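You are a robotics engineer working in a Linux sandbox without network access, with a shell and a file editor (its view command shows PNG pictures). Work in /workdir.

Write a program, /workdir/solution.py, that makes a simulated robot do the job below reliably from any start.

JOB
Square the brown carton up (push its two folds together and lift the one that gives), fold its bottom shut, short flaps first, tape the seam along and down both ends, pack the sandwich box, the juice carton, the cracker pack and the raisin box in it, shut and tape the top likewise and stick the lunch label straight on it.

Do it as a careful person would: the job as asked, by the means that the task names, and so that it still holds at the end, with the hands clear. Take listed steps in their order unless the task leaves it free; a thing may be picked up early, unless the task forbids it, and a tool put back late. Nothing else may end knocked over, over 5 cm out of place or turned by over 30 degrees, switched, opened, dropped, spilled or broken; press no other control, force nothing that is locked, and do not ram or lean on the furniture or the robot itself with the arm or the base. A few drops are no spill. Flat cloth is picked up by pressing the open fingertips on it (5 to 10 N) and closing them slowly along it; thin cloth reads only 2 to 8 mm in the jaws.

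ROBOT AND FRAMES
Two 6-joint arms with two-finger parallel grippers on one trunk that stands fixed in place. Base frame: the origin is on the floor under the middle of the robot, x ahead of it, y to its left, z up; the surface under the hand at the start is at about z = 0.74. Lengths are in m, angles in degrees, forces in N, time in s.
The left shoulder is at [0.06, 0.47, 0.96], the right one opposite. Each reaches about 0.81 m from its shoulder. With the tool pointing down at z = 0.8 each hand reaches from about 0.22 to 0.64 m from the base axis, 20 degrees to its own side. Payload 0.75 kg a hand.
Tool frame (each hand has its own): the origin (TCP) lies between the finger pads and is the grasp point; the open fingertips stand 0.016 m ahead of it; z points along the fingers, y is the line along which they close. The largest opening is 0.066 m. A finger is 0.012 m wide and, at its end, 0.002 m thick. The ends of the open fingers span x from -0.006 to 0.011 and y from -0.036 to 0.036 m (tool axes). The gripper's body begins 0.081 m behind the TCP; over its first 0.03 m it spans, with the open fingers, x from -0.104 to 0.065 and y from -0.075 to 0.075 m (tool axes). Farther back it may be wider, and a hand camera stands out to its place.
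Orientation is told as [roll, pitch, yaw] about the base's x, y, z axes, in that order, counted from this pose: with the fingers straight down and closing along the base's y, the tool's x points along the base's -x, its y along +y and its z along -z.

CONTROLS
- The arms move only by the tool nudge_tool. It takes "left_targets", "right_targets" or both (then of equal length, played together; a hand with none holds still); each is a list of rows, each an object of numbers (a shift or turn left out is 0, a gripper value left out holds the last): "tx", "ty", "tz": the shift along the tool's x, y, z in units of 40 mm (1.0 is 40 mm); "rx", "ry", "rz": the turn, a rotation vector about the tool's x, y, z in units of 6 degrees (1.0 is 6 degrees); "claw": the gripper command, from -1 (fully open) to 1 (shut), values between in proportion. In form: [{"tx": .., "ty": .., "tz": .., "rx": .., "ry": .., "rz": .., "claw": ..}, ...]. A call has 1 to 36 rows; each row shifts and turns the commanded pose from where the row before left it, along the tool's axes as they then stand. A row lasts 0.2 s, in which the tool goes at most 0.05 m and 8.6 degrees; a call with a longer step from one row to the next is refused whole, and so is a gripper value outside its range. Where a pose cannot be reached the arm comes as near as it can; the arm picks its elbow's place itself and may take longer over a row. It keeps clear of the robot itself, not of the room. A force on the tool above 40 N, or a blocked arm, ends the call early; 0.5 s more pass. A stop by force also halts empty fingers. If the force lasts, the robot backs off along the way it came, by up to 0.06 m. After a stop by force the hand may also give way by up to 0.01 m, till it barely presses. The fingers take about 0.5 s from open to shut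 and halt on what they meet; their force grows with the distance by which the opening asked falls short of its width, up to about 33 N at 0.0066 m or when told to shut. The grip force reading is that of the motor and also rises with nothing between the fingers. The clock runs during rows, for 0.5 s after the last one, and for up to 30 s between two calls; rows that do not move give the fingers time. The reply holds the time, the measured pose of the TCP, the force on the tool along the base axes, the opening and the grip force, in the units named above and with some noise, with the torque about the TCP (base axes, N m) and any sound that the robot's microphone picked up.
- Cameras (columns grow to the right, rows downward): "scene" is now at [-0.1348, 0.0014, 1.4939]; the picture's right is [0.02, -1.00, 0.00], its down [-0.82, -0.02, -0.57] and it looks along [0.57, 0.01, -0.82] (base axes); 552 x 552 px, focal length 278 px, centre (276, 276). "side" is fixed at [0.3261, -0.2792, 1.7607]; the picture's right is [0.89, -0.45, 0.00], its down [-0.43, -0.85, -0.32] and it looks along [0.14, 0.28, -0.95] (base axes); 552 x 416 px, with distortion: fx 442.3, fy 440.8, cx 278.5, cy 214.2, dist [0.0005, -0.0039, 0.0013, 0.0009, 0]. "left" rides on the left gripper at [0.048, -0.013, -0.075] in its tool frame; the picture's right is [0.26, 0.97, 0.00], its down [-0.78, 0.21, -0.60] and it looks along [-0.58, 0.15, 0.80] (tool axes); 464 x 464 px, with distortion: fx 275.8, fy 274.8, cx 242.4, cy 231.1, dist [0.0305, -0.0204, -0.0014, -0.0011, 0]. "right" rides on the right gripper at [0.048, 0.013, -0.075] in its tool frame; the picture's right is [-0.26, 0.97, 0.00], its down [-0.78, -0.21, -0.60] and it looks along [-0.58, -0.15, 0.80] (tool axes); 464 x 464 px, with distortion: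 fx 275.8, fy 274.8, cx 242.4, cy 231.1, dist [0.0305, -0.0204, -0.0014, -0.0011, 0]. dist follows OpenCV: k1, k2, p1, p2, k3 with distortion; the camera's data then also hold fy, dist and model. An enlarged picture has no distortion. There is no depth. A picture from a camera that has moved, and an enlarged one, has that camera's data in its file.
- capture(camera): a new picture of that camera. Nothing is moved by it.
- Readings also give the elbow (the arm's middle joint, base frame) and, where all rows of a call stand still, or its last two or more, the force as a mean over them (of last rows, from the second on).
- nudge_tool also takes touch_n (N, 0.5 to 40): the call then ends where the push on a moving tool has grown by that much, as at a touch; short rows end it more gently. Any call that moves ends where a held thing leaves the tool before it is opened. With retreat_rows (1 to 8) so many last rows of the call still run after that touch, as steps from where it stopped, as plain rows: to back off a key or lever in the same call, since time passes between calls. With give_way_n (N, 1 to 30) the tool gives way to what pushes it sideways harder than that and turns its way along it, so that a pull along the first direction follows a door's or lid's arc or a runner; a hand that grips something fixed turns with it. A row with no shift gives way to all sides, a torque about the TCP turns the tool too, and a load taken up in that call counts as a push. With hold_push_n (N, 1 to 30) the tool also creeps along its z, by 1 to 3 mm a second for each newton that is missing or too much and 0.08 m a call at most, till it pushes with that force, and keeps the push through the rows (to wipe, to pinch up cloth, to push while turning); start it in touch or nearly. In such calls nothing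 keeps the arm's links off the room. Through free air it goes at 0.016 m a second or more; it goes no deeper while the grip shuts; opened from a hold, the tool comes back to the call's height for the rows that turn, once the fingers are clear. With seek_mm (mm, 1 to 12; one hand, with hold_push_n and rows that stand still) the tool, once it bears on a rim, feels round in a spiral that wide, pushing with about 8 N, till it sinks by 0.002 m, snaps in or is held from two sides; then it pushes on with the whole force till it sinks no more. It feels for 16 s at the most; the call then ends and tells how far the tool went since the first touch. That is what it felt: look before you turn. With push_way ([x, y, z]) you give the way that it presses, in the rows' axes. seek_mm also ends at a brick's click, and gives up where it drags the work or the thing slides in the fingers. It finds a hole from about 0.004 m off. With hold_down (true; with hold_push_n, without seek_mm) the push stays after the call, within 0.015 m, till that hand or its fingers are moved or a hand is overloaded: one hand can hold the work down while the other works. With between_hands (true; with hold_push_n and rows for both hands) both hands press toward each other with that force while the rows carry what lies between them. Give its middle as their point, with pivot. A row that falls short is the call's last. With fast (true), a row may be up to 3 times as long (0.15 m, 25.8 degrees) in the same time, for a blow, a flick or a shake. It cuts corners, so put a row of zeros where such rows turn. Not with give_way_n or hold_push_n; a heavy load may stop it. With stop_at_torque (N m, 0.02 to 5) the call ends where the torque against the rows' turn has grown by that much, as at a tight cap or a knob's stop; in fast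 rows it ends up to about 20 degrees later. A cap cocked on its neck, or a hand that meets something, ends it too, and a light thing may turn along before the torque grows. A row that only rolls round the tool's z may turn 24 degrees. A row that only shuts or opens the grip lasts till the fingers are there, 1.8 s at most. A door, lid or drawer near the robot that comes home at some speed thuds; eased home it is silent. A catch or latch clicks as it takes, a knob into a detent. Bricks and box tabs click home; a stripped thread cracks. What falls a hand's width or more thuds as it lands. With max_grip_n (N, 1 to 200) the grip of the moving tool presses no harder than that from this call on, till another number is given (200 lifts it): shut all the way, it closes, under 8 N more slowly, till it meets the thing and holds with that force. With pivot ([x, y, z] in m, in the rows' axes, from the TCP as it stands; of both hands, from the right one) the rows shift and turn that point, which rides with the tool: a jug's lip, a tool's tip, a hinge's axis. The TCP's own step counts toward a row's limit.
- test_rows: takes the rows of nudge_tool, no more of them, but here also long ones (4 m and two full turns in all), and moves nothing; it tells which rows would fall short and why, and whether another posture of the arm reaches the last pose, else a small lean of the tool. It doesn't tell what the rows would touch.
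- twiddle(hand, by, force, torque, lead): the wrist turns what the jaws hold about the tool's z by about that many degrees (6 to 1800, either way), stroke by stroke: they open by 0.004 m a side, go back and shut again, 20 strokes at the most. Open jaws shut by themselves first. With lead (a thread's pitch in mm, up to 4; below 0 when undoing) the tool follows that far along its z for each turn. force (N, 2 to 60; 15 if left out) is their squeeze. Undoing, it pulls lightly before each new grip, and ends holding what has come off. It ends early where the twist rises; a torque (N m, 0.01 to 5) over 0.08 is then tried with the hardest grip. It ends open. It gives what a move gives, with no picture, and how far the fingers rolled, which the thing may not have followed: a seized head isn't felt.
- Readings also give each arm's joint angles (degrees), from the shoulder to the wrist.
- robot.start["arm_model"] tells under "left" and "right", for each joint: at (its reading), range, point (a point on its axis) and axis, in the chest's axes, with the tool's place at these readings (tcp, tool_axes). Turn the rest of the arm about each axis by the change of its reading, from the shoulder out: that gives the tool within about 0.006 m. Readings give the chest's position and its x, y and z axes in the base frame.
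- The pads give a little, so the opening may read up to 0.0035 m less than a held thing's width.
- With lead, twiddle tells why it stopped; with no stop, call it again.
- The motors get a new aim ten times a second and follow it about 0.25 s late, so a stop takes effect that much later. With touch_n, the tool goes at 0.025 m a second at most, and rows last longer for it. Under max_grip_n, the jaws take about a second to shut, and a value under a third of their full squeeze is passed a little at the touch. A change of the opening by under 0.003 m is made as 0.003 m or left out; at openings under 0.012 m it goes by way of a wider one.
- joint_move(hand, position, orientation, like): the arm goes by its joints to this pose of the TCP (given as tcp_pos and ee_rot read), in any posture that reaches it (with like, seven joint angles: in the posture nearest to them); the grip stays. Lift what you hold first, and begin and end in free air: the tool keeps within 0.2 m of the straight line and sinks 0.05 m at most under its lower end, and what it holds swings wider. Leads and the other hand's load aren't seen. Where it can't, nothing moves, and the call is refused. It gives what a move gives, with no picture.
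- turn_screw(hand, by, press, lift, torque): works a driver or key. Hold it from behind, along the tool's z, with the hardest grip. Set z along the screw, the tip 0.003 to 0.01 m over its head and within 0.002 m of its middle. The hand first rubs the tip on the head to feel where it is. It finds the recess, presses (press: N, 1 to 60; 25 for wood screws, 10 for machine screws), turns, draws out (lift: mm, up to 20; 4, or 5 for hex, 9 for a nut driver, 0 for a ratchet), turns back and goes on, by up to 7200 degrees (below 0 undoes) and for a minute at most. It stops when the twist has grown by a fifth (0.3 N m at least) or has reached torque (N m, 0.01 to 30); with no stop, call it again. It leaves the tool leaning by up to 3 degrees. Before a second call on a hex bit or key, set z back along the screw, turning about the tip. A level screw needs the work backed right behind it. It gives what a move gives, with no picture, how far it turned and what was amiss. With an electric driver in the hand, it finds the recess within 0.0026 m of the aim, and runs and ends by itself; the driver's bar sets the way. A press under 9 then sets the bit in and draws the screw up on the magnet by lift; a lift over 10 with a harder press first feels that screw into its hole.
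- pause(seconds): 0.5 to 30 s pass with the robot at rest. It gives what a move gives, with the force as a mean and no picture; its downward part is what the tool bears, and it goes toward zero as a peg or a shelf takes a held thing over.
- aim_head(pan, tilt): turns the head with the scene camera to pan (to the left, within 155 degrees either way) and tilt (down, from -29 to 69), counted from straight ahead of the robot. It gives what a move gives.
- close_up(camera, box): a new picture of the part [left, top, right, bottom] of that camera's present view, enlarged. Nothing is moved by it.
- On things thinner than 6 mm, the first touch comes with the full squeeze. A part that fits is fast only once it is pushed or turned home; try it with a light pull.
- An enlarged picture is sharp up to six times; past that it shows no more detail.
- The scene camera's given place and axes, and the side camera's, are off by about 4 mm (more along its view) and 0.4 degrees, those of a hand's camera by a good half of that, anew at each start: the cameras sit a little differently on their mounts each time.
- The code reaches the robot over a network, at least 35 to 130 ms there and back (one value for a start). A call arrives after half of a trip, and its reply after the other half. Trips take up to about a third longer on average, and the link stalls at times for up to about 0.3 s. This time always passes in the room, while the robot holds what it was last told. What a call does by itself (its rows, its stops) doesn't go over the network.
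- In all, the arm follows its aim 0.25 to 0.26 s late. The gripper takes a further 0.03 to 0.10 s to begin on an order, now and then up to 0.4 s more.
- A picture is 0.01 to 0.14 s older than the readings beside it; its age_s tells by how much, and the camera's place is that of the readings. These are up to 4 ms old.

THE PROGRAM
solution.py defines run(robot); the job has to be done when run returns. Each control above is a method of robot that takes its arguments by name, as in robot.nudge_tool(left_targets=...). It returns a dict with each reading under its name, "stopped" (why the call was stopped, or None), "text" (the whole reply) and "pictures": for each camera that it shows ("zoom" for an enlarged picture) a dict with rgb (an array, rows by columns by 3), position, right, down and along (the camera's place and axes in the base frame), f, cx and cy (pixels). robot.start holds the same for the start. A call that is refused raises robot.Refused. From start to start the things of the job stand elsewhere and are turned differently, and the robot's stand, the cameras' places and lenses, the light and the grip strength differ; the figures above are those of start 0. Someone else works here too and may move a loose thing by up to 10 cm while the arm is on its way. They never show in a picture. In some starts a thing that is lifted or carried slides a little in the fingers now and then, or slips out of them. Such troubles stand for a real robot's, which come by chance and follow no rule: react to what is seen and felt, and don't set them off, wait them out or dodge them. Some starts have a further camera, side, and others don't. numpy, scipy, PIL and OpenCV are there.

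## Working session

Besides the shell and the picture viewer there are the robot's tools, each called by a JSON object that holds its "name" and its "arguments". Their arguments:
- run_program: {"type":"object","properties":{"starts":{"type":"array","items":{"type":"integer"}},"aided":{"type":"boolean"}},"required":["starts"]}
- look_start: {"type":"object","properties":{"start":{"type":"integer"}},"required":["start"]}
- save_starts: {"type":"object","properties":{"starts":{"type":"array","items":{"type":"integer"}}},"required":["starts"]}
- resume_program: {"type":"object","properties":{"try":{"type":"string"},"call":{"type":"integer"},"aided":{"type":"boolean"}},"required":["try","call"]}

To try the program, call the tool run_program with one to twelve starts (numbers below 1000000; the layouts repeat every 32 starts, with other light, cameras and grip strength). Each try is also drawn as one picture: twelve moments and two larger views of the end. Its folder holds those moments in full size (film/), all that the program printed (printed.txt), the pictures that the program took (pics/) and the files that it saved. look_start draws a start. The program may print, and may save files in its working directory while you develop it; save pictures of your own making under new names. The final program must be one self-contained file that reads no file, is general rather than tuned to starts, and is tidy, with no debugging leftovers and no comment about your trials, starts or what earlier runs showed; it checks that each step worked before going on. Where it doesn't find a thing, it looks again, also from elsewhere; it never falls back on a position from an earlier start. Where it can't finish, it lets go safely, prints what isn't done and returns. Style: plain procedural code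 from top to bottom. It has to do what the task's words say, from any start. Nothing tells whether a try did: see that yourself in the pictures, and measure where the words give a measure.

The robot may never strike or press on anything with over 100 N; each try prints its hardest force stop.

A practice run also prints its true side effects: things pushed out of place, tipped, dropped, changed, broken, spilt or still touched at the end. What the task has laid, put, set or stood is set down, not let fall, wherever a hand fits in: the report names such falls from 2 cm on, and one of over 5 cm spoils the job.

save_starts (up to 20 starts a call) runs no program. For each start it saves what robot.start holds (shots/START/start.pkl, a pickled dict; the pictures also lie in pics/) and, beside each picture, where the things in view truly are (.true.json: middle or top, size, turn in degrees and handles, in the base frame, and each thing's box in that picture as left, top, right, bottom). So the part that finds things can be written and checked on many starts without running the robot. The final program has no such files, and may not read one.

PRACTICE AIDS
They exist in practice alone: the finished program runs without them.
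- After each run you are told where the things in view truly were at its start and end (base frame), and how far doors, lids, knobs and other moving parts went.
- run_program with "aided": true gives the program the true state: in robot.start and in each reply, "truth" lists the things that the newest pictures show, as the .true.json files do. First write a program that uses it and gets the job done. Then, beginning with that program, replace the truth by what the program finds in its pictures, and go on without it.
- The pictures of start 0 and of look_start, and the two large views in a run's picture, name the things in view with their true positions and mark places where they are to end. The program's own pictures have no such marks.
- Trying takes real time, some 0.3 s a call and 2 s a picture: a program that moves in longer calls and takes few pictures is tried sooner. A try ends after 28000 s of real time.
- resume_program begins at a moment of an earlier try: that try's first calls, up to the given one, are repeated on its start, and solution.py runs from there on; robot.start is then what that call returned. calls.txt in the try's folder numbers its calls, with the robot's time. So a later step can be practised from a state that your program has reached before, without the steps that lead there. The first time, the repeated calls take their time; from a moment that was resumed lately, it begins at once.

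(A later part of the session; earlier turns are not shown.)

```bash
cd /workdir && cat src/45_square.py src/50_shut.py
```

```text
# ---------------------------------------------- squaring up and turning over

OUTER_TIP = vec(0.002, -0.033, 0.016)


def on_flat(hand, flat, across, height=0.0):
    """The open fingertips on the flat carton."""
    point = placed(lying(flat, TABLE), vec(-0.13 if hand == "left" else 0.09, across, 0.013 + height))
    return tip_at(point, axes(heading(bearing(hand, point), 12), y=-heading(flat[2])))


def drag_way(flat, goal, bulge):
    return [flat + (goal - flat) * t + np.r_[bulge, 0] * sind(180 * t) for t in np.linspace(0, 1, 9)]


def drag_flat(flat, goal):
    def cost(bulge):
        return sum(crowding(footprint(x, FLAT), 0.025) for x in drag_way(flat, goal, bulge)[1:-1])

    places, ways = drag_way(flat, goal, best_place(cost, vec(0, 0), (0.015, 0.015))), {}
    for h in HANDS:
        ways[h] = min(([on_flat(h, x, across) for x in places] for across in (-0.03, 0, 0.03, 0.06)), key=lambda way: strain(h, way))
        approach(h, [shifted(ways[h][0], 0.06 * Z)] + ways[h], grip=0.066)
    move(*[shifted(way[0], 0.012 * Z) for way in ways.values()])
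    confirm_carton()
    move(*[way[0] for way in ways.values()], speed=0.04, push={h: -12 * Z for h in HANDS}, least=3)
    st()
    move(*ways.values(), speed=0.05)
    move(*[shifted(way[-1], 0.07 * Z) for way in ways.values()], push={h: 0 * Z for h in HANDS})


def leaning(lean):
    return axes(vec(sind(lean), 0.15, -cosd(lean)), x=-Y)


def slid(angle, slide):
    """How far the bottom wall has been pushed to the right when the short walls are at this angle."""
    return np.interp(angle, slide[1:], (0, slide[0]))


def at_left_fold(flat, slide, angle, gap=0.0):
    point = vec(-0.18 + slid(angle, slide) - gap, 0, np.interp(angle, (14, 32, 60), (0.002, 0.007, 0.012)))
    return compose(lying(flat, TABLE), tip_at(point, leaning(np.interp(angle, (15, 50, 88), (20, 22, 43)))))


def at_right_fold(flat, slide, angle, gap=0.0, lean=-24):
    point = vec(0.03 + slid(angle, slide) + SHORT * cosd(angle) + gap, 0, CARD + SHORT * sind(angle))
    return compose(lying(flat, TABLE), (point - leaning(lean) @ OUTER_TIP, leaning(lean)))


def squaring_ways(flat, slide, first=2):
    angles = np.linspace(first, 88, 4)
    return {"left": [at_left_fold(flat, slide, first, 0.015)] + [at_left_fold(flat, slide, a) for a in angles],
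            "right": [at_right_fold(flat, slide, first, 0.015)] + [at_right_fold(flat, slide, a) for a in angles]
            + [at_right_fold(flat, slide, a, lean=-18) for a in (110, 134)]}


def moved_along(x, by):
    return x[:3] + np.r_[by * heading(x[2])[:2], 0]


def squaring_cost(x):
    flat, slide = x[:3], (x[3], 32, 80)
    room = 2 * crowding(footprint(flat, FLAT), 0.03)
    support = 10 * lack(placed(lying(flat, TABLE), np.array([(-0.18, -0.05, 0), (0.18, -0.05, 0)]))[:, 0].min() - S["edge"], 0.005)
    tube = lying(moved_along(flat, x[3] - SHORT / 2), ON_SIDE)
    clamps = {h: [compose(tube, clamping(h, FIRST_ROLL, gap)) for gap in (0, 0.02)] for h in HANDS}
    return room + support + strains(squaring_ways(flat, slide)) + strains(clamps) + 10 * lack(0.14 - x[3], 0)


def feel_table(hand, pose):
    """Touch the table under this pose with the shut fingertips; returns how much higher it lies than thought."""
    down = (TABLE - placed(pose, 0.016 * Z)[2]) * Z
    go(hand, shifted(pose, down + 0.007 * Z), speed=0.05)
    go(hand, shifted(pose, down - 0.003 * Z), speed=0.02)
    note("table", round(1000 * (placed(pose_of(hand), 0.016 * Z)[2] - TABLE), 1), force_on(hand))
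    return np.clip(placed(pose_of(hand), 0.016 * Z)[2] - TABLE + 0.001, -0.003, 0.006)


def push_folds(flat, first, distance):
    """Push the folds together till the right one rises, lift it, and bend the walls on till they stay square."""
    slide, u = (distance, max(first, 32), max(first + 10, 80)), heading(flat[2])
    S["point"]["right"] = OUTER_TIP
    for h, way in squaring_ways(flat, slide, first).items():
        approach(h, [shifted(way[0], 0.08 * Z)] + way, grip=0 if h == "left" else 0.066)
    before = at_left_fold(flat, slide, first, 0.015), at_right_fold(flat, slide, first, 0.015)
    move(*[shifted(pose, 0.018 * Z) for pose in before], speed=0.08)
    confirm_carton()
    lift = feel_table("left", before[0]) * Z

    def left(angle, gap=0.0):
        return shifted(at_left_fold(flat, slide, angle, gap), lift)

    def right(angle, gap=0.0, lean=-24):
        return at_right_fold(flat, slide, angle, gap, lean)

    move(left(first, 0.015), right(first, 0.015), speed=0.05)
    move(left(first), right(first), speed=0.03)
    st()
    for angles, squeeze, press, options in (((2,), 22, 0, dict(least=8, rest=3)), ((6, 14), 22, 0, dict(speed=0.03, rest=2)),
                                            ((20, 26, 32), 6, 3, dict(speed=0.06)), ((42, 52, 62, 72, 80, 88), 2, 4, dict(speed=0.06))):
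        angles = [a for a in angles if a >= first]
        if angles:
            move([left(a) for a in angles], [right(a) for a in angles], push={"left": squeeze * u, "right": -squeeze * u - press * Z}, **options)
            watch(angles[-1])
    go("right", right(88, lean=-18), push=-1.5 * u - 9 * Z, least=3)
    go("left", shifted(left(88, 0.02), 0.01 * Z), push=0 * Z)
    step("left", 0.15 * Z - 0.05 * u)
    note_carton("on its side", moved_along(flat, distance - SHORT / 2))
    park("left")
    arc = [right(a, lean=-18) for a in np.linspace(88, 134, 7)]
    go("right", arc[1:], push=-u - 5 * Z, speed=0.07)
    call("pause", seconds=20)
    watch("over")
    go("right", arc[-2::-1], push=-4 * Z, speed=0.07)
    step("right", 0.02 * Z, push=0 * Z)
    S["point"]["right"] = 0.016 * Z
    step("right", 0.06 * Z + 0.08 * u)


def square_up():
    see_carton("on its side")
    if abs(S["skew"]) < 7:
        return True
    if S["skew"] > 82:
        note_carton("on its side", find_flat_carton()[0], 88)
    x, angle = S["carton"], 90 - S["skew"]
    if angle > 2:
        flat, first = moved_along(x, SHORT / 2 * (1 - cosd(angle))), min(angle, 75)
        slide = best_place(lambda s: strains(squaring_ways(flat, (s[0], first, first + 10), first)), vec(0), (0.02,))[0]
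        return push_folds(flat, first, np.clip(slide, 0, 0.13))
    here = np.r_[x, best_place(lambda s: squaring_cost(np.r_[x, s]), vec(0.12), (0.02,))]
    there = best_place(squaring_cost, vec(max(0.39, S["edge"] + 0.08), 0.02, -90, 0.12), (0.02, 0.02, 6, 0.02))
    apart = norm((here - there)[:3] * (1, 1, 0.003))
    if apart > 0.06 or (apart > 0.012 and squaring_cost(here) > squaring_cost(there) + 1):
        drag_flat(x, there[:3])
        note_carton("on its side", there, 88)
    else:
        push_folds(x, 2, here[3])


# Half the distance between the clamped walls, the place held on them, the height of the origin while it rolls,
# and how far the hands lean back at first.
FIRST_ROLL, SECOND_ROLL = (END, vec(0, -0.012, 0.038), TABLE + 0.165, 45), (FLANK, vec(0, -0.02, 0.02), TABLE + 0.183, 25)


def clamping(hand, roll, gap=0.0):
    """The open fingertips on a wall, in axes whose x runs from the left hand to the right one."""
    s, up = -SIDE[hand], rx(roll[3]) @ Z
    return tip_at(roll[1] - s * (roll[0] + gap) * X, axes(s * cosd(9) * X - sind(9) * up, x=-up))


def clamp_ways(frames, roll):
    """The hands' ways as they close in on the carton, take it through these frames and draw back."""
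    gaps = [0.015] + [0] * len(frames) + [0.02]
    return {h: [compose(frame, clamping(h, roll, gap)) for frame, gap in zip(frames[:1] + frames + frames[-1:], gaps)] for h in HANDS}


def rolled(start, end, roll):
    """The frames of a carton that is lifted, has its near side turned up and is set down."""
    frames = [start]
    for t in np.linspace(0, 1, 7):
        p, R = blend(start, end, t)
        frames.append((vec(p[0], p[1], roll[2]), R @ rx(-90 * t)))
    return frames + [(end[0] - 0.004 * Z, end[1] @ rx(-90))]


def carry_carton(frames, roll):
    ways, a, b = clamp_ways(frames, roll), frames[0][1][:, 0], frames[-1][1][:, 0]
    for h in HANDS:
        approach(h, [shifted(ways[h][0], 0.1 * Z + 0.01 * SIDE[h] * a)] + ways[h], grip=0.066)
    move(*[way[0] for way in ways.values()])
    confirm_carton()
    move(*[way[1] for way in ways.values()], speed=0.04)
    move(*[way[1] for way in ways.values()], push={"left": 10 * a, "right": -10 * a}, least=3)
    watch("clamped")
    move(*[way[2:-2] for way in ways.values()], speed=0.08, push={"left": 10 * b, "right": -10 * b})
    watch("rolled")
    move(*[way[-2] for way in ways.values()], speed=0.05)
    watch("set down")
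    move(*[way[-1] for way in ways.values()], push={h: 0 * Z for h in HANDS}, speed=0.06)
    move(*[shifted(ways[h][-1], 0.13 * Z + 0.02 * SIDE[h] * b) for h in HANDS])


def stand_bottom_up():
    if see_carton("on its side", "bottom up") == "bottom up":
        return True
    if abs(S["skew"]) > 12:
        square_up()
        return False
    start = lying(moved_along(S["carton"], FIRST_ROLL[1][2] * sind(S["skew"])), ON_SIDE)

    def cost(x):
        carton = lying(x, ON_FLAPS)
        return cramped(x, 0.08) + strains(clamp_ways(rolled(start, carton, FIRST_ROLL), FIRST_ROLL)) + strains(creasing_ways(carton, 140)) + strain("right", [compose(carton, NEAR_FLAP[1])])

    goal = best_place(cost, vec(max(0.365, S["edge"] + 0.085), -0.01, -90), (0.02, 0.02, 6))
    carry_carton(rolled(start, lying(goal, ON_FLAPS), FIRST_ROLL), FIRST_ROLL)
    note_carton("bottom up", goal)


LEFT_FLAP = tip_at(vec(0, 0.077, 0.0925), axes(-cosd(30) * Z - sind(30) * X, x=-X))
NEAR_FLAP = [tip_at(vec(0.01, -0.077, 0.096), axes(-cosd(lean) * Z - sind(lean) * X, x=X)) for lean in (11, 24)]


def righting_way(x, goal):
    """The left hand's way as it takes the carton by a long flap from lying on its end to standing upright."""
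    corners, way = slab(vec(-END, -FLANK, -LID), 2 * END * X, 2 * FLANK * Y, (LID + TIP) * Z), []
    for t in np.linspace(0, 1, 9):
        p, R = blend(compose(lying(x, ON_END), TOWARD_ROBOT), lying(goal + (0, 0, 180), ON_BOTTOM), t)
        way.append(compose((vec(p[0], p[1], TABLE - (corners @ R[2]).min() + 0.012 * abs(sind(180 * t)) ** 0.5), R), LEFT_FLAP))
    return [compose(way[0], (-0.06 * Z, np.eye(3)))] + way


def packing_place():
    return vec(max(0.36, S["edge"] + 0.085), 0, -105)


def lay_on_end():
    if see_carton("bottom up", "on its end") == "on its end":
        return True
    start = lying((*S["carton"][:2], wrap(S["carton"][2] + 20, 180) - 110), ON_FLAPS)

    def cost(x):
        ways = clamp_ways(rolled(start, lying(x - (0, 0, 90), ON_END), SECOND_ROLL), SECOND_ROLL)
        return cramped(x - (0.03, 0, 0), 0.06) + strains(ways) + strain("left", righting_way(x, packing_place())[:5])

    goal = best_place(cost, vec(max(0.425, S["edge"] + 0.11), 0, -10), (0.02, 0.02, 6))
    carry_carton(rolled(start, lying(goal - (0, 0, 90), ON_END), SECOND_ROLL), SECOND_ROLL)
    note_carton("on its end", goal)


def stand_upright():
    if see_carton("on its end", "upright") == "upright":
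        return True
    x = S["carton"]

    def cost(goal):
        carton = lying(goal, ON_BOTTOM)
        mark("carton", carton, (-END, -FLANK, 0), (END, FLANK, TIP))
        packing = sum(strain("left", stowing_way(lying(goal + (0, 0, 180), ON_BOTTOM), name)[::2])
                      + min(easiest_grasp(name, S["at"][name], [STOWAGE[name][3:5]])[0], 25) for name in PACKS)
        return cramped(goal, 0.07) + strain("left", righting_way(x, goal)) + packing + strains(creasing_ways(carton, 130)) + strain("right", [compose(carton, NEAR_FLAP[1])])

    goal = best_place(cost, packing_place(), (0.02, 0.02, 6))
    note_carton("on its end", x, S["skew"], S["flaps"])
    way = righting_way(x, goal)
    approach("left", way, grip=0.05)
    pinch_flap("left", way[1])
    go("left", way[2:], speed=0.08, spin=25)
    watch("righted")
    note_carton("upright", goal)
    jaws("left", 0.03)
    step("left", 0.07 * Z)


def pinch_flap(hand, grasp):
    go(hand, compose(grasp, (-0.045 * Z, np.eye(3))))
    confirm_carton()
    go(hand, grasp, speed=0.07)
    jaws(hand, 0, 4)
    note("flap", width_of(hand))


# ------------------------------------------------------------------ folding


def on_short_flap(carton, hand, angle, gap=0.0055):
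    """The shut fingertips on the outside of this hand's short flap, folded so far."""
    s, lean = -SIDE[hand], np.interp(angle, (0, 90, 145), (35, 27, 18))
    point = vec(-0.105 * s, 0.006, SHORT_RIM + 0.0015) + ry(s * angle) @ vec(-gap * s, 0, 0.06)
    return compose(carton, tip_at(point, axes(vec(s * sind(lean), 0.08, -cosd(lean)), x=-Y)))


def creasing_ways(carton, most):
    return {h: [on_short_flap(carton, h, 0, 0.035)] + [on_short_flap(carton, h, a) for a in np.linspace(0, most, 5)] for h in HANDS}


def fold_short_flaps(stance):
    carton = see_standing(stance, -90)
    if min(S["flaps"][:2]) > 62:
        return True
    most = 130 if stance == "upright" else 140
    for h, way in creasing_ways(carton, most).items():
        approach(h, way, grip=0)
    confirm_carton()
    move(*[[on_short_flap(carton, h, a) for a in range(0, most + 1, 10)] for h in HANDS], speed=0.07)
    call("pause", seconds=13)
    watch("creasing")
    move(*[[on_short_flap(carton, h, a, 0.012) for a in range(most - 10, 40, -15)] for h in HANDS], speed=0.08)
    move(*[shifted(aim_of(h), 0.05 * Z + 0.03 * SIDE[h] * carton[1][:, 0]) for h in HANDS])
    S["flaps"][:2] = 78


def on_long_flap(carton, hand, angle):
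    """The side of the shut fingers on the edge of this hand's long flap, folded so far."""
    s, lean = -SIDE[hand], np.interp(angle, (30, 70, 88), (91, 76, 66))
    R = axes(vec(0, -s * sind(lean), -cosd(lean)), x=s * Z)
    edge = vec(-0.02 * s, 0.075 * s, LONG_RIM) + rx(s * angle) @ vec(0, 0.004 * s, 0.076)
    return compose(carton, (edge - R @ vec(-0.0096 * s, 0, 0.002), R))


def on_both_short_flaps(carton, height):
    return compose(carton, tip_at(vec(0, -0.015, LONG_RIM + height), axes(0.36 * Y - Z, x=Y - 0.17 * X)))


def across_seam(carton, along, across, height=0.0):
    """The left hand's shut fingers lying on the long flaps."""
    R = axes(heading(-72, 71), x=Z)
    return compose(carton, (vec(along, across, LONG_RIM + 0.003 + height) - R @ vec(-0.006, 0, 0.016), R))


def taping_cost(x, level):
    """How hard it is to fold the long flaps, to tape them and to do the next step with the carton here."""
    carton, held = lying(x, level), hanging()
    cost = cramped(x, 0.055) + strains({h: [on_long_flap(carton, h, a) for a in (0, 45, 88)] for h in HANDS})
    cost += strain("right", [compose(carton, NEAR_FLAP[0])]) + strain("right", [on_both_short_flaps(carton, z) for z in (0.1, 0)])
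    cost += strain("left", [across_seam(carton, 0, -0.04, 0.06), across_seam(carton, 0, -0.032), across_seam(carton, 0.02, 0.045)])
    way = taping_way(carton, held)
    gun = np.vstack([placed(compose(pose, held), GUN_POINTS) for pose in way])
    cost += strain("right", way) + lack(gap_to(gun, BODY), 0.02) + crowding(gun, 0.02, ("carton", "gun", "gun handle"))
    if level == ON_BOTTOM:
        return cost + strain("right", labelling_way(carton)[::3])
    return cost + strains({h: [compose(lying(x - (0, 0, 90), level), clamping(h, SECOND_ROLL, 0.015))] for h in HANDS})


def shift_carton(goal):
    """Slide the standing carton to this place: by an open flap, or else between both hands."""
    frames = [blend(standing(), standing(goal), t) for t in np.linspace(0, 1, 9)]
    if S["flaps"][2] < 15:
        way = min(([compose(frame, grasp) for frame in frames] for grasp in NEAR_FLAP), key=lambda way: strain("right", way))
        approach("right", [shifted(way[0], 0.07 * Z)] + way, grip=0.04)
        pinch_flap("right", way[0])
        go("right", way, spin=25)
        jaws("right", 0.03)
        step("right", 0.06 * Z)
    else:
        holds = [(frames, (END, vec(0, 0, 0.01), 0, 20)), ([(p, R @ rz(-90)) for p, R in frames], (FLANK, vec(0, 0, 0.01), 0, 20))]
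        carry_carton(*min(holds, key=lambda hold: strains(clamp_ways(*hold))))
    note_carton(S["stance"], goal, S["skew"], S["flaps"])


def turn_for_taping(stance, slack=1.5):
    level = see_standing(stance, -60)[0][2]
    here = taping_cost(S["carton"], level)
    note("here", here)
    if here < slack:
        return True
    goal = best_place(lambda x: taping_cost(x, level), vec(max(0.355, S["edge"] + 0.06), -0.05, -28), (0.02, 0.02, 6))
    if norm((S["carton"] - goal) * (1, 1, 0.0025)) < 0.012 or here < taping_cost(goal, level) + slack:
        return True
    shift_carton(goal)


def fold_long_flaps(stance):
    if not turn_for_taping(stance, 10):
        return False
    if min(S["flaps"][2:]) > 38:
        return True
    carton = standing()
    w, loose = carton[1][:, 1], max(S["flaps"][2:]) < 25
    left, right = ([on_long_flap(carton, h, max(a, first - 5)) for a in range(0, 89, 8)] for h, first in zip(HANDS, S["flaps"][:1:-1]))
    approach("left", [shifted(left[0], 0.03 * Z + 0.03 * w)] + left, grip=0)
    if loose:
        approach("right", [on_both_short_flaps(carton, z) for z in (0.1, 0)], grip=0.066)
        go("right", on_both_short_flaps(carton, 0.03))
        confirm_carton()
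        go("right", on_both_short_flaps(carton, -0.016), speed=0.04)
    go("left", shifted(left[0], 0.008 * Z), speed=0.06)
    go("left", left[:2], speed=0.04, push=-6 * Z - 1.5 * w)
    go("left", left[2:7], speed=0.05, push=-8 * Z)
    watch("48")
    if loose:
        go("right", [shifted(on_both_short_flaps(carton, z), -out * w) for z, out in ((0.04, 0.015), (0.11, 0.04))])
    go("left", left[7:], speed=0.04)
    approach("right", [shifted(right[0], 0.03 * Z - 0.03 * w)] + right, grip=0)
    go("right", shifted(right[0], 0.008 * Z), speed=0.06)
    go("right", right[:2], speed=0.04, push=-6 * Z + 1.5 * w)
    go("right", right[2:6], speed=0.05, push=-8 * Z)
    watch("40")
    go("left", [on_long_flap(carton, "left", a) for a in (75, 60, 45)], speed=0.05, push=0 * Z)
    step("left", 0.04 * Z + 0.03 * w)
    go("right", right[6:], speed=0.04)
    call("pause", seconds=6)
    go("right", [on_long_flap(carton, "right", a) for a in (75, 60, 45)], speed=0.05, push=0 * Z)
    step("right", 0.04 * Z - 0.05 * w)
    S["flaps"][:] = 88, 88, 52, 52
```

```bash
cd /workdir && cat src/55_tape.py src/60_pack.py
```

```text
# ------------------------------------------------------------------- taping

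GUN_POINTS = np.vstack([HANDLE[0], ROLL[0, ::3], ROLL[0, 1::3], drum(*ROLLER[:2], 0.014, -0.029, 0.029)[0, ::3]])
NOSE_DOWN = np.column_stack([-Z, X, -Y])


def hanging(droop_angle=48):
    """The gun in the tool's axes, as it hangs from the fingers."""
    R = np.column_stack([vec(cosd(droop_angle), 0, sind(droop_angle)), -Y, vec(sind(droop_angle), 0, -cosd(droop_angle))])
    return vec(0, 0, 0.006) + R @ vec(0.047, 0.0165, 0.014), R


def gun_arc(gun):
    """The hand's way from the gun lying flat to the gun hanging free, its nose staying on the table at first."""
    grasps = [compose(gun, (vec(-0.053, -0.017, -0.005 + 0.02 * sind(lean)), rx(-lean) @ np.diag([1, -1, -1]))) for lean in (0, 4, 8, 12, 16)]
    grasp, nose = max(grasps, key=lambda pose: min(0.008, gap_to(placed(pose, GRIPPER), BODY))), gun[1][:, 0]
    return [shifted(grasp, 0.22 * sind(a) * Z + 0.2 * (1 - cosd(a)) * nose) for a in range(0, 51, 10)] + [shifted(grasp, 0.24 * Z + 0.06 * nose)]


def take_gun():
    park("right")
    look_for_gun()
    way = gun_arc(S["at"]["gun"])
    approach("right", [shifted(way[0], 0.09 * Z)] + way, grip=0.066)
    go("right", shifted(way[0], 0.045 * Z))
    cam = hand_picture("right")
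    gun = settle(cam, gun_parts(cam), S["at"]["gun"], (0.003, 0.003, 0))
    note("gun", (gun[0] - S["at"]["gun"][0]) * 1000, share(cam, colour(cam, "red"), placed(gun, HANDLE)))
    if norm(gun[0] - S["at"]["gun"][0]) > 0.02 or share(cam, colour(cam, "red"), placed(gun, HANDLE)) < 0.6:
        raise Trouble("the tape gun has been moved")
    note_gun(gun)
    way = gun_arc(gun)
    go("right", shifted(way[0], 0.035 * Z), grip=0.042, least=3)
    go("right", way[0], speed=0.06)
    width = jaws("right", 0, 6, max_grip_n=15)
    note("gun width", width)
    if not 0.015 < width < 0.027:
        raise Trouble("the fingers have missed the tape gun's handle")
    take_up("right", "gun", placed(hanging(), GUN_POINTS), (0.42, vec(0.06, 0, 0.04)))
    del S["things"]["gun handle"]
    go("right", way[1:], speed=0.07)
    jaws("right", 0, max_grip_n=200)


def gun_in_hand():
    """Hold the gun up before the head to see by what angle it droops in the fingers."""
    R = rz(-25) @ NOSE_DOWN
    approach("right", [compose((vec(0.2, -0.22, 0.93) - R @ ROLLER, R), inverse(hanging()))])
    cam, tool = head_picture(vec(0.2, -0.22, 1), 0.15), pose_of("right")
    strand = drum(*ROLLER[:2], ROLLER_RADIUS, -0.023, 0.025)
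    strand[0, 8:16, :2] = 0.06, 0.045

    def solids(x):
        return placed(compose(tool, hanging(x[0])), np.concatenate([ROLL, strand])) + x[1] * cam["right"] + x[2] * cam["down"]

    tape = colour(cam, "tape")
    x, _ = best_of(lambda x: under(cam, tape - 0.3, solids(x))[0], [vec(a, 0, 0) for a in (34, 48, 62)], (3, 0.004, 0.004))
    note("held", x, share(cam, tape, solids(x)), width_of("right"))
    if share(cam, tape, solids(x)) < 0.42 or not 30 < x[0] < 62 or norm(x[1:]) > 0.02:
        raise Trouble("the tape gun does not hang as it should")
    return x[0] + 1.4


def lay_gun():
    gun = S["at"]["gun"]
    way = gun_arc(shifted(gun, -0.006 * gun[1][:, 0]))[::-1]
    approach("right", way)
    go("right", way[1:3], speed=0.07)
    S["load"]["right"] = (0.0, np.zeros(3))
    go("right", way[3:], speed=0.07)
    jaws("right", 0.042)
    let_go("right")
    note_gun(gun)
    step("right", 0.1 * Z)


def rolling(carton, held, along, height, lean, across=0.0):
    """The tool pose that has the gun's roller here, its handle leaning so far toward the near end."""
    R = ry(-lean) @ NOSE_DOWN
    return compose(carton, compose((vec(along, across, LID + height) - R @ ROLLER, R), inverse(held)))


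def taping_way(carton, held):
    out, r = END + ROLLER_RADIUS, ROLLER_RADIUS
    return [rolling(carton, held, *at) for at in ((out + 0.015, 0, 0, -0.06), (out + 0.015, -0.043, 0), (out, r, 0), (0.05, r, 15), (-END, r, 25),
                                                  (-out - 0.008, r, 54), (-out - 0.014, -0.012, 56), (-out - 0.014, -0.047, 56), (-out - 0.07, 0.005, 35))]


def bear_down(pose, push):
    """Press the roller down at this pose and follow till the flaps are met; returns how much lower they lie than thought."""
    depth = 0.0
    for _ in range(2):
        go("right", shifted(pose, -depth * Z), push=push, speed=0.03, least=3)
        depth += np.clip((placed(aim_of("right"), S["point"]["right"]) - placed(pose_of("right"), S["point"]["right"]))[2], -0.008, 0.008)
    note("bear", round(depth * 1000, 1), force_on("right"))
    if depth > 0.014:
        raise Trouble("the roller has missed the carton")
    go("right", shifted(pose, -depth * Z), speed=0.03)
    return depth


def draw_tape(carton, droop_angle):
    """Hold the flaps shut with the left hand and roll the tape up the far end, along the seam and down the near end."""
    u, w = carton[1][:, 0], carton[1][:, 1]
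    out, r = END + ROLLER_RADIUS, ROLLER_RADIUS

    def at(along, height, lean):
        return rolling(carton, hanging(droop_angle - lean / 20), along, height, lean)

    approach("left", [across_seam(carton, 0, -0.04, 0.06), across_seam(carton, 0, -0.032)], grip=0)
    confirm_carton()
    go("left", across_seam(carton, 0, -0.032), speed=0.05, push=-10 * Z)
    go("left", across_seam(carton, 0, -0.032), push=-20 * Z, least=3)
    note_carton(S["stance"], S["carton"], S["skew"], (90, 90, 70, 70))
    S["point"]["right"] = placed(hanging(droop_angle), ROLLER)
    approach("right", taping_way(carton, hanging(droop_angle)))
    go("right", at(out + 0.015, -0.037, 0), speed=0.07)
    wg("free")
    go("right", at(out, -0.037, 0), speed=0.03, push=-10 * u, least=4)
    wg("touch")
    go("right", at(out, 0.006, 0), speed=0.03)
    wg("up")
    go("right", at(out, r + 0.006, 0), push=-2 * u, least=4)
    wg("corner")
    go("right", [at(out - 0.006, r + 0.01, 2), at(END - 0.016, r + 0.007, 6)], speed=0.03, push=-3 * u)
    wg("over")
    top = r - bear_down(at(END - 0.018, r, 8), -12 * Z - 3 * u)
    wg("top")
    go("right", at(0.05, top, 15), speed=0.04)
    go("left", across_seam(carton, 0, -0.032, 0.006), push=0 * Z, least=2)
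    go("left", across_seam(carton, 0.02, 0.045, 0.03))
    go("left", across_seam(carton, 0.02, 0.045), speed=0.05)
    go("left", across_seam(carton, 0.02, 0.045), push=-15 * Z, least=3)
    top -= bear_down(at(0.05, top, 15), -12 * Z - 3 * u)
    wg("mid")
    go("right", [at(0, top, 18), at(-END + 0.004, top, 22)], speed=0.04)
    wg("end")
    go("right", at(-END, top, 50), push=-6 * Z)
    wg("edge")
    go("right", at(-out - 0.008, r + 0.003, 54), speed=0.03, push=-2 * Z)
    for first, last in ((-0.012, -0.012), (-0.024, -0.045)):
        go("right", at(-out - 0.014, first, 56), speed=0.04, push=0 * Z)
        go("right", at(-out, first, 56), speed=0.03, push=10 * u, least=3)
        wg("wall")
        go("right", at(-out, last, 56), speed=0.03)
        wg("down")
        go("right", at(-out - 0.014, last, 56), speed=0.04, push=0 * Z, least=2)
    go("right", [at(-out - 0.07, 0.005, 35), at(-out - 0.07, 0.065, 20)], speed=0.06)
    S["point"]["right"] = 0.016 * Z
    go("left", across_seam(carton, 0.02, 0.045, 0.03), push=0 * Z)
    step("left", 0.05 * Z + 0.05 * w)


def tape_shown(cam, carton, spots):
    """For each of these places on the carton's middle line, whether its colour differs from the card on both sides."""
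    picture = np.log(cv2.GaussianBlur(cam["rgb"].astype(np.float32), (0, 0), 1.5) + 5)
    at = project(cam, placed(carton, np.array(spots)[:, None] + np.outer((-0.012, 0.012, -0.042, 0.042), Y))) - 0.5
    colours = cv2.remap(picture, at.astype(np.float32), None, cv2.INTER_LINEAR)
    red, green, blue = (colours[:, :2] - colours[:, 2:]).mean(1).T
    note("tape", (np.linalg.norm([red - green, green - blue, (red + green + blue) / 9], axis=0) * 100).round().astype(int))
    return np.linalg.norm([red - green, green - blue, (red + green + blue) / 9], axis=0) > 0.04


def is_taped(carton):
    """See the tape along the seam and down the near end from the head, and down the far end from the right hand."""
    cam, end = head_picture(carton[0] + LID * Z, 0.15), placed(carton, vec(END, 0, 0.03))
    seam = tape_shown(cam, carton, [(along, 0, LID) for along in np.linspace(-0.095, 0.095, 20)])
    near = tape_shown(cam, carton, [(-END, 0, height) for height in (0.04, 0.032, 0.024)])
    views = [looking_at("right", end, heading(S["carton"][2] + azimuth, tilt), 0.24) for azimuth in (120, 140, 160) for tilt in (35, 50)]
    approach("right", [min(views, key=lambda pose: strain("right", [pose], None))], grip=0.066)
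    far = tape_shown(hand_picture("right"), carton, [(END, 0, height) for height in (0.04, 0.032, 0.024)])
    return seam.mean() > 0.85 and near.all() and far.all()


def tape_seam(stance):
    if not fold_long_flaps(stance):
        return False
    if min(S["flaps"][2:]) > 75:
        if is_taped(standing()):
            return True
        if S["done"].count(stance + " strip") >= 3:
            S["doubts"].append(f"the tape may not be whole on the side that was up with the carton {stance}")
            return True
    take_gun()
    draw_tape(standing(), gun_in_hand())
    S["done"].append(stance + " strip")
    lay_gun()
    S["flaps"][:] = SHUT


# ------------------------------------------------------------------ packing

# Per pack: its place along and across the carton and the height it rests at; how far from its middle it is held;
# the lean of the fingers on it, and its own tilt lengthwise and sideways as it is set down.
STOWAGE = {"sandwich box": (0.056, -0.002, 0.008, 0.045, 20, 8, 20), "juice carton": (-0.056, -0.003, 0.008, 0.042, 24, 8, -20),
           "cracker pack": (0, -0.008, 0.008, 0.034, 24, 8, 0), "raisin box": (0, -0.03, 0.036, 0.017, 24, 4, 0)}


def pack_grasp(name, offset, lean):
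    """The tool in the axes of a pack whose y runs along it."""
    return tip_at(vec(0, -offset, PACKS[name][1][2] / 2 - 0.014), axes(-cosd(lean) * Z - sind(lean) * Y, x=Y))


def stowing_way(carton, name):
    along, across, rest, offset, lean, tilt, roll = STOWAGE[name]
    corners, way = (CORNERS - 0.5) * PACKS[name][1][[1, 0, 2]], []
    for out, rolled, height in ((0.5, 0.5, 0.198), (0.5, 0.5, rest + 0.1), (0.9, 1, rest + 0.04), (1, 1, rest + 0.012), (1, 1, rest)):
        R = ry(-roll * rolled) @ rx(-tilt)
        middle = vec(along * out, across, TABLE - ON_BOTTOM + height - (corners @ R[2]).min())
        way.append(compose(carton, compose((middle, R), pack_grasp(name, offset, lean))))
    return way


def easiest_grasp(name, pose, kinds):
    """The effort, and the tool in the pack's axes, of the best of these kinds of grasp from either end."""
    def effort(grasp):
        tool = compose(pose, grasp)
        return strain("left", [shifted(tool, 0.06 * Z), tool], name) + norm(rotvec(tool[1].T @ axes(0.4 * X - Z, x=-X))) / 100

    grasp = min((compose((0 * Z, rz(yaw)), pack_grasp(name, *kind)) for yaw in (90, -90) for kind in kinds), key=effort)
    return effort(grasp), grasp


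def look_for_pack(name):
    last = S["at"][name][0]

    def find(cam):
        return find_pack(cam, name, last, 0.03) or find_pack(cam, name, last, 0.14) or find_pack(cam, name, vec(0.38, 0.2), 0.34)

    note_pack(name, seek(name, find, "left", last, 0.2))
    return S["at"][name]


def take_pack(name, grasp):
    sides, pose = PACKS[name][1], S["at"][name]
    tool = compose(pose, grasp)
    approach("left", [shifted(tool, 0.06 * Z), tool], grip=0.066)
    go("left", shifted(tool, 0.03 * Z), speed=0.07)
    cam = hand_picture("left")
    own, solid = pack_mask(cam, name, pose[0]), block(0 * X, sides)
    near = settle(cam, [(own - 0.3, solid)], pose)
    note("pack", (near[0] - pose[0]) * 1000, numbers_of(near)[2] - numbers_of(pose)[2], share(cam, own, placed(near, solid)))
    if norm(near[0] - pose[0]) > 0.025 or share(cam, own, placed(near, solid)) < 0.55:
        raise Trouble(f"the {name} has been moved")
    tool = compose(near, grasp)
    go("left", shifted(tool, 0.025 * Z), grip=min(sides[1] + 0.022, 0.066), speed=0.05)
    go("left", tool, speed=0.06)
    width = jaws("left", 0, 4)
    note("width", width)
    if not sides[2] - 0.006 < width < sides[1] + 0.005:
        raise Trouble(f"the fingers have missed the {name}")
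    take_up("left", name, placed(inverse(grasp), lattice(-sides / 2, sides / 2)))
    step("left", 0.03 * Z, speed=0.05)
    step("left", 0.05 * Z)


def bring_nearer(name):
    """Take a pack that lies awkwardly in whatever way is easiest, and set it down on a free place."""
    sides, offset = PACKS[name][1], STOWAGE[name][3]
    grasp = easiest_grasp(name, S["at"][name], [(s * offset / 2, lean) for s in (-1, 0, 1) for lean in (5, 20, 35, 50)])[1]

    def cost(x):
        pose, ground = lying(x, TABLE + sides[2] / 2), footprint(x, sides[:2] / 2)
        room = crowding(ground, 0.02, (name,)) + lack(ground[:, 0].min() - S["edge"], 0.03) + lack(S["left edge"] - ground[:, 1].max(), 0)
        return 4 * room + strain("left", [compose(pose, grasp)], name) + easiest_grasp(name, pose, [STOWAGE[name][3:5]])[0]

    spots = [vec(x, y, yaw) for x in (0.3, 0.37, 0.44, 0.51) for y in (0.12, 0.2, 0.28, 0.36, 0.44) for yaw in range(0, 360, 45)]
    pose = lying(best_place(cost, min(spots, key=cost), (0.02, 0.02, 10)), TABLE + sides[2] / 2)
    take_pack(name, grasp)
    tool = compose(pose, grasp)
    approach("left", [shifted(tool, 0.07 * Z), tool])
    go("left", tool, speed=0.06)
    jaws("left", 0.066)
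    let_go("left")
    note_pack(name, pose)
    step("left", 0.07 * Z)


def share_inside(cam, carton, name):
    """How much of the pack's colour shows in the open carton, against the size of the pack's top."""
    length, breadth, _ = PACKS[name][1]
    inside = placed(carton, block(-0.01 * Z, (0.2, 0.14, 0.06)))
    return under(cam, colour(cam, PACKS[name][0]), inside)[0] / under(cam, colour(cam, "red"), placed(carton, block(0 * Z, (breadth, length, 0))))[1]


def pack(name):
    carton = see_standing("upright", 75)
    if S["holding"] != name:
        inside = share_inside(head_picture(carton[0], 0.16), carton, name)
        note("inside", name, inside)
        if name not in S["things"] and inside > 0.06:
            return True
        effort, grasp = easiest_grasp(name, look_for_pack(name), [STOWAGE[name][3:5]])
        note("grasps", effort)
        if effort > 20:
            return bring_nearer(name)
        take_pack(name, grasp)
    way = stowing_way(carton, name)
    approach("left", way)
    confirm_carton()
    go("left", way[1:3], speed=0.08)
    go("left", way[3:], speed=0.04)
    watch("stowed")
    st("left")
    jaws("left", width_of("left") + 0.01)
    let_go("left")
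    go("left", [shifted(way[3], 0.01 * Z), way[2], way[1], shifted(way[1], 0.07 * Z)], speed=0.08)


# ---------------------------------------------------------------- labelling

LABEL_ACROSS = -0.032


def on_label(along, across, height, pitch):
    return tip_at(vec(along, across, height), axes(cosd(pitch) * X - sind(pitch) * Z, x=Y))


def labelling_way(carton):
    """The label's free end is set down first, and the rest is laid back from there."""
    arc = [(0.057 - 0.102 * cosd(a), 0.102 * sind(a) + 0.009, pitch) for a, pitch in ((35, 34), (25, 36), (15, 38), (7, 40), (0, 42))]
    return [compose(carton, on_label(along, LABEL_ACROSS, LID + height, pitch)) for along, height, pitch in [(-0.021, 0.105, 33), (-0.021, 0.075, 33)] + arc]


def take_label():
    look_for_feeder()
    label = S["at"]["label"]
    a, grasp = label[1][:, 0], compose(label, on_label(-0.046, 0, 0, 33))
    approach("right", [shifted(grasp, 0.05 * Z - 0.03 * a), grasp], grip=0.036)
    go("right", shifted(grasp, 0.02 * Z - 0.03 * a), speed=0.06)
    cam = hand_picture("right")
    near = settle(cam, label_parts(cam), label)
    note("label", (near[0] - label[0]) * 1000, numbers_of(near)[2] - numbers_of(label)[2], share(cam, colour(cam, "green"), placed(near, LABEL_BAND)))
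    if norm(near[0] - label[0]) > 0.02 or share(cam, colour(cam, "green"), placed(near, LABEL_BAND)) < 0.3:
        raise Trouble("the label has been moved")
    grasp = compose((near[0], label[1]), on_label(-0.046, 0, 0, 33))
    go("right", [shifted(grasp, -0.025 * a), grasp], speed=0.04)
    jaws("right", 0, 4)
    take_up("right", "label", lattice((-0.038, -0.06, 0.016), (0.038, 0.06, 0.12)))
    go("right", [shifted(grasp, 0.02 * Z), shifted(grasp, 0.05 * Z - 0.01 * a)], speed=0.03)
    step("right", 0.09 * Z - 0.03 * a, speed=0.05)
    watch("peeled")


def lay_label(carton):
    u, way = carton[1][:, 0], labelling_way(carton)
    approach("right", way)
    confirm_carton()
    go("right", way[1], speed=0.04)
    let_go("right")
    go("right", way[2:], speed=0.03)
    watch("laid")
    jaws("right", 0.012)
    step("right", -0.03 * u, speed=0.03)
    step("right", 0.05 * Z - 0.03 * u)


def rub_label(label):
    """Smooth the label down with the open fingertips, from its middle to either end."""
    for opening in (0.052, 0.018):
        for end in (-0.052, 0.052):
            way = [compose(label, tip_at(vec(along, 0, height), axes(sind(28) * X - cosd(28) * Z, x=-X)))
                   for along, height in ((0, 0.03), (0, 0.003), (end, 0.003), (end, 0.03))]
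            approach("right", way, grip=opening)
            go("right", way[1], speed=0.05)
            go("right", way[1], push=-8 * Z, least=2)
            go("right", way[2], speed=0.04)
            go("right", way[3], push=0 * Z)
    S["done"].append("rubbing")


def stick_label():
    if not turn_for_taping("upright", 10):
        return False
    carton = standing()
    top = carton[0] + LID * Z
    label = find_label(head_picture(top, 0.15), top, 0.12, S["carton"][2] + np.arange(-30, 31, 15))
    if label is None:
        if S["holding"] != "label":
            take_label()
        return lay_label(carton)
    note("label at", numbers_of(compose(inverse(carton), label)), lab())
    if "rubbing" not in S["done"]:
        return rub_label(label)
    if abs(numbers_of(compose(inverse(carton), label))[2]) > 6:
        S["doubts"].append("the label is not quite straight")
    return True
```

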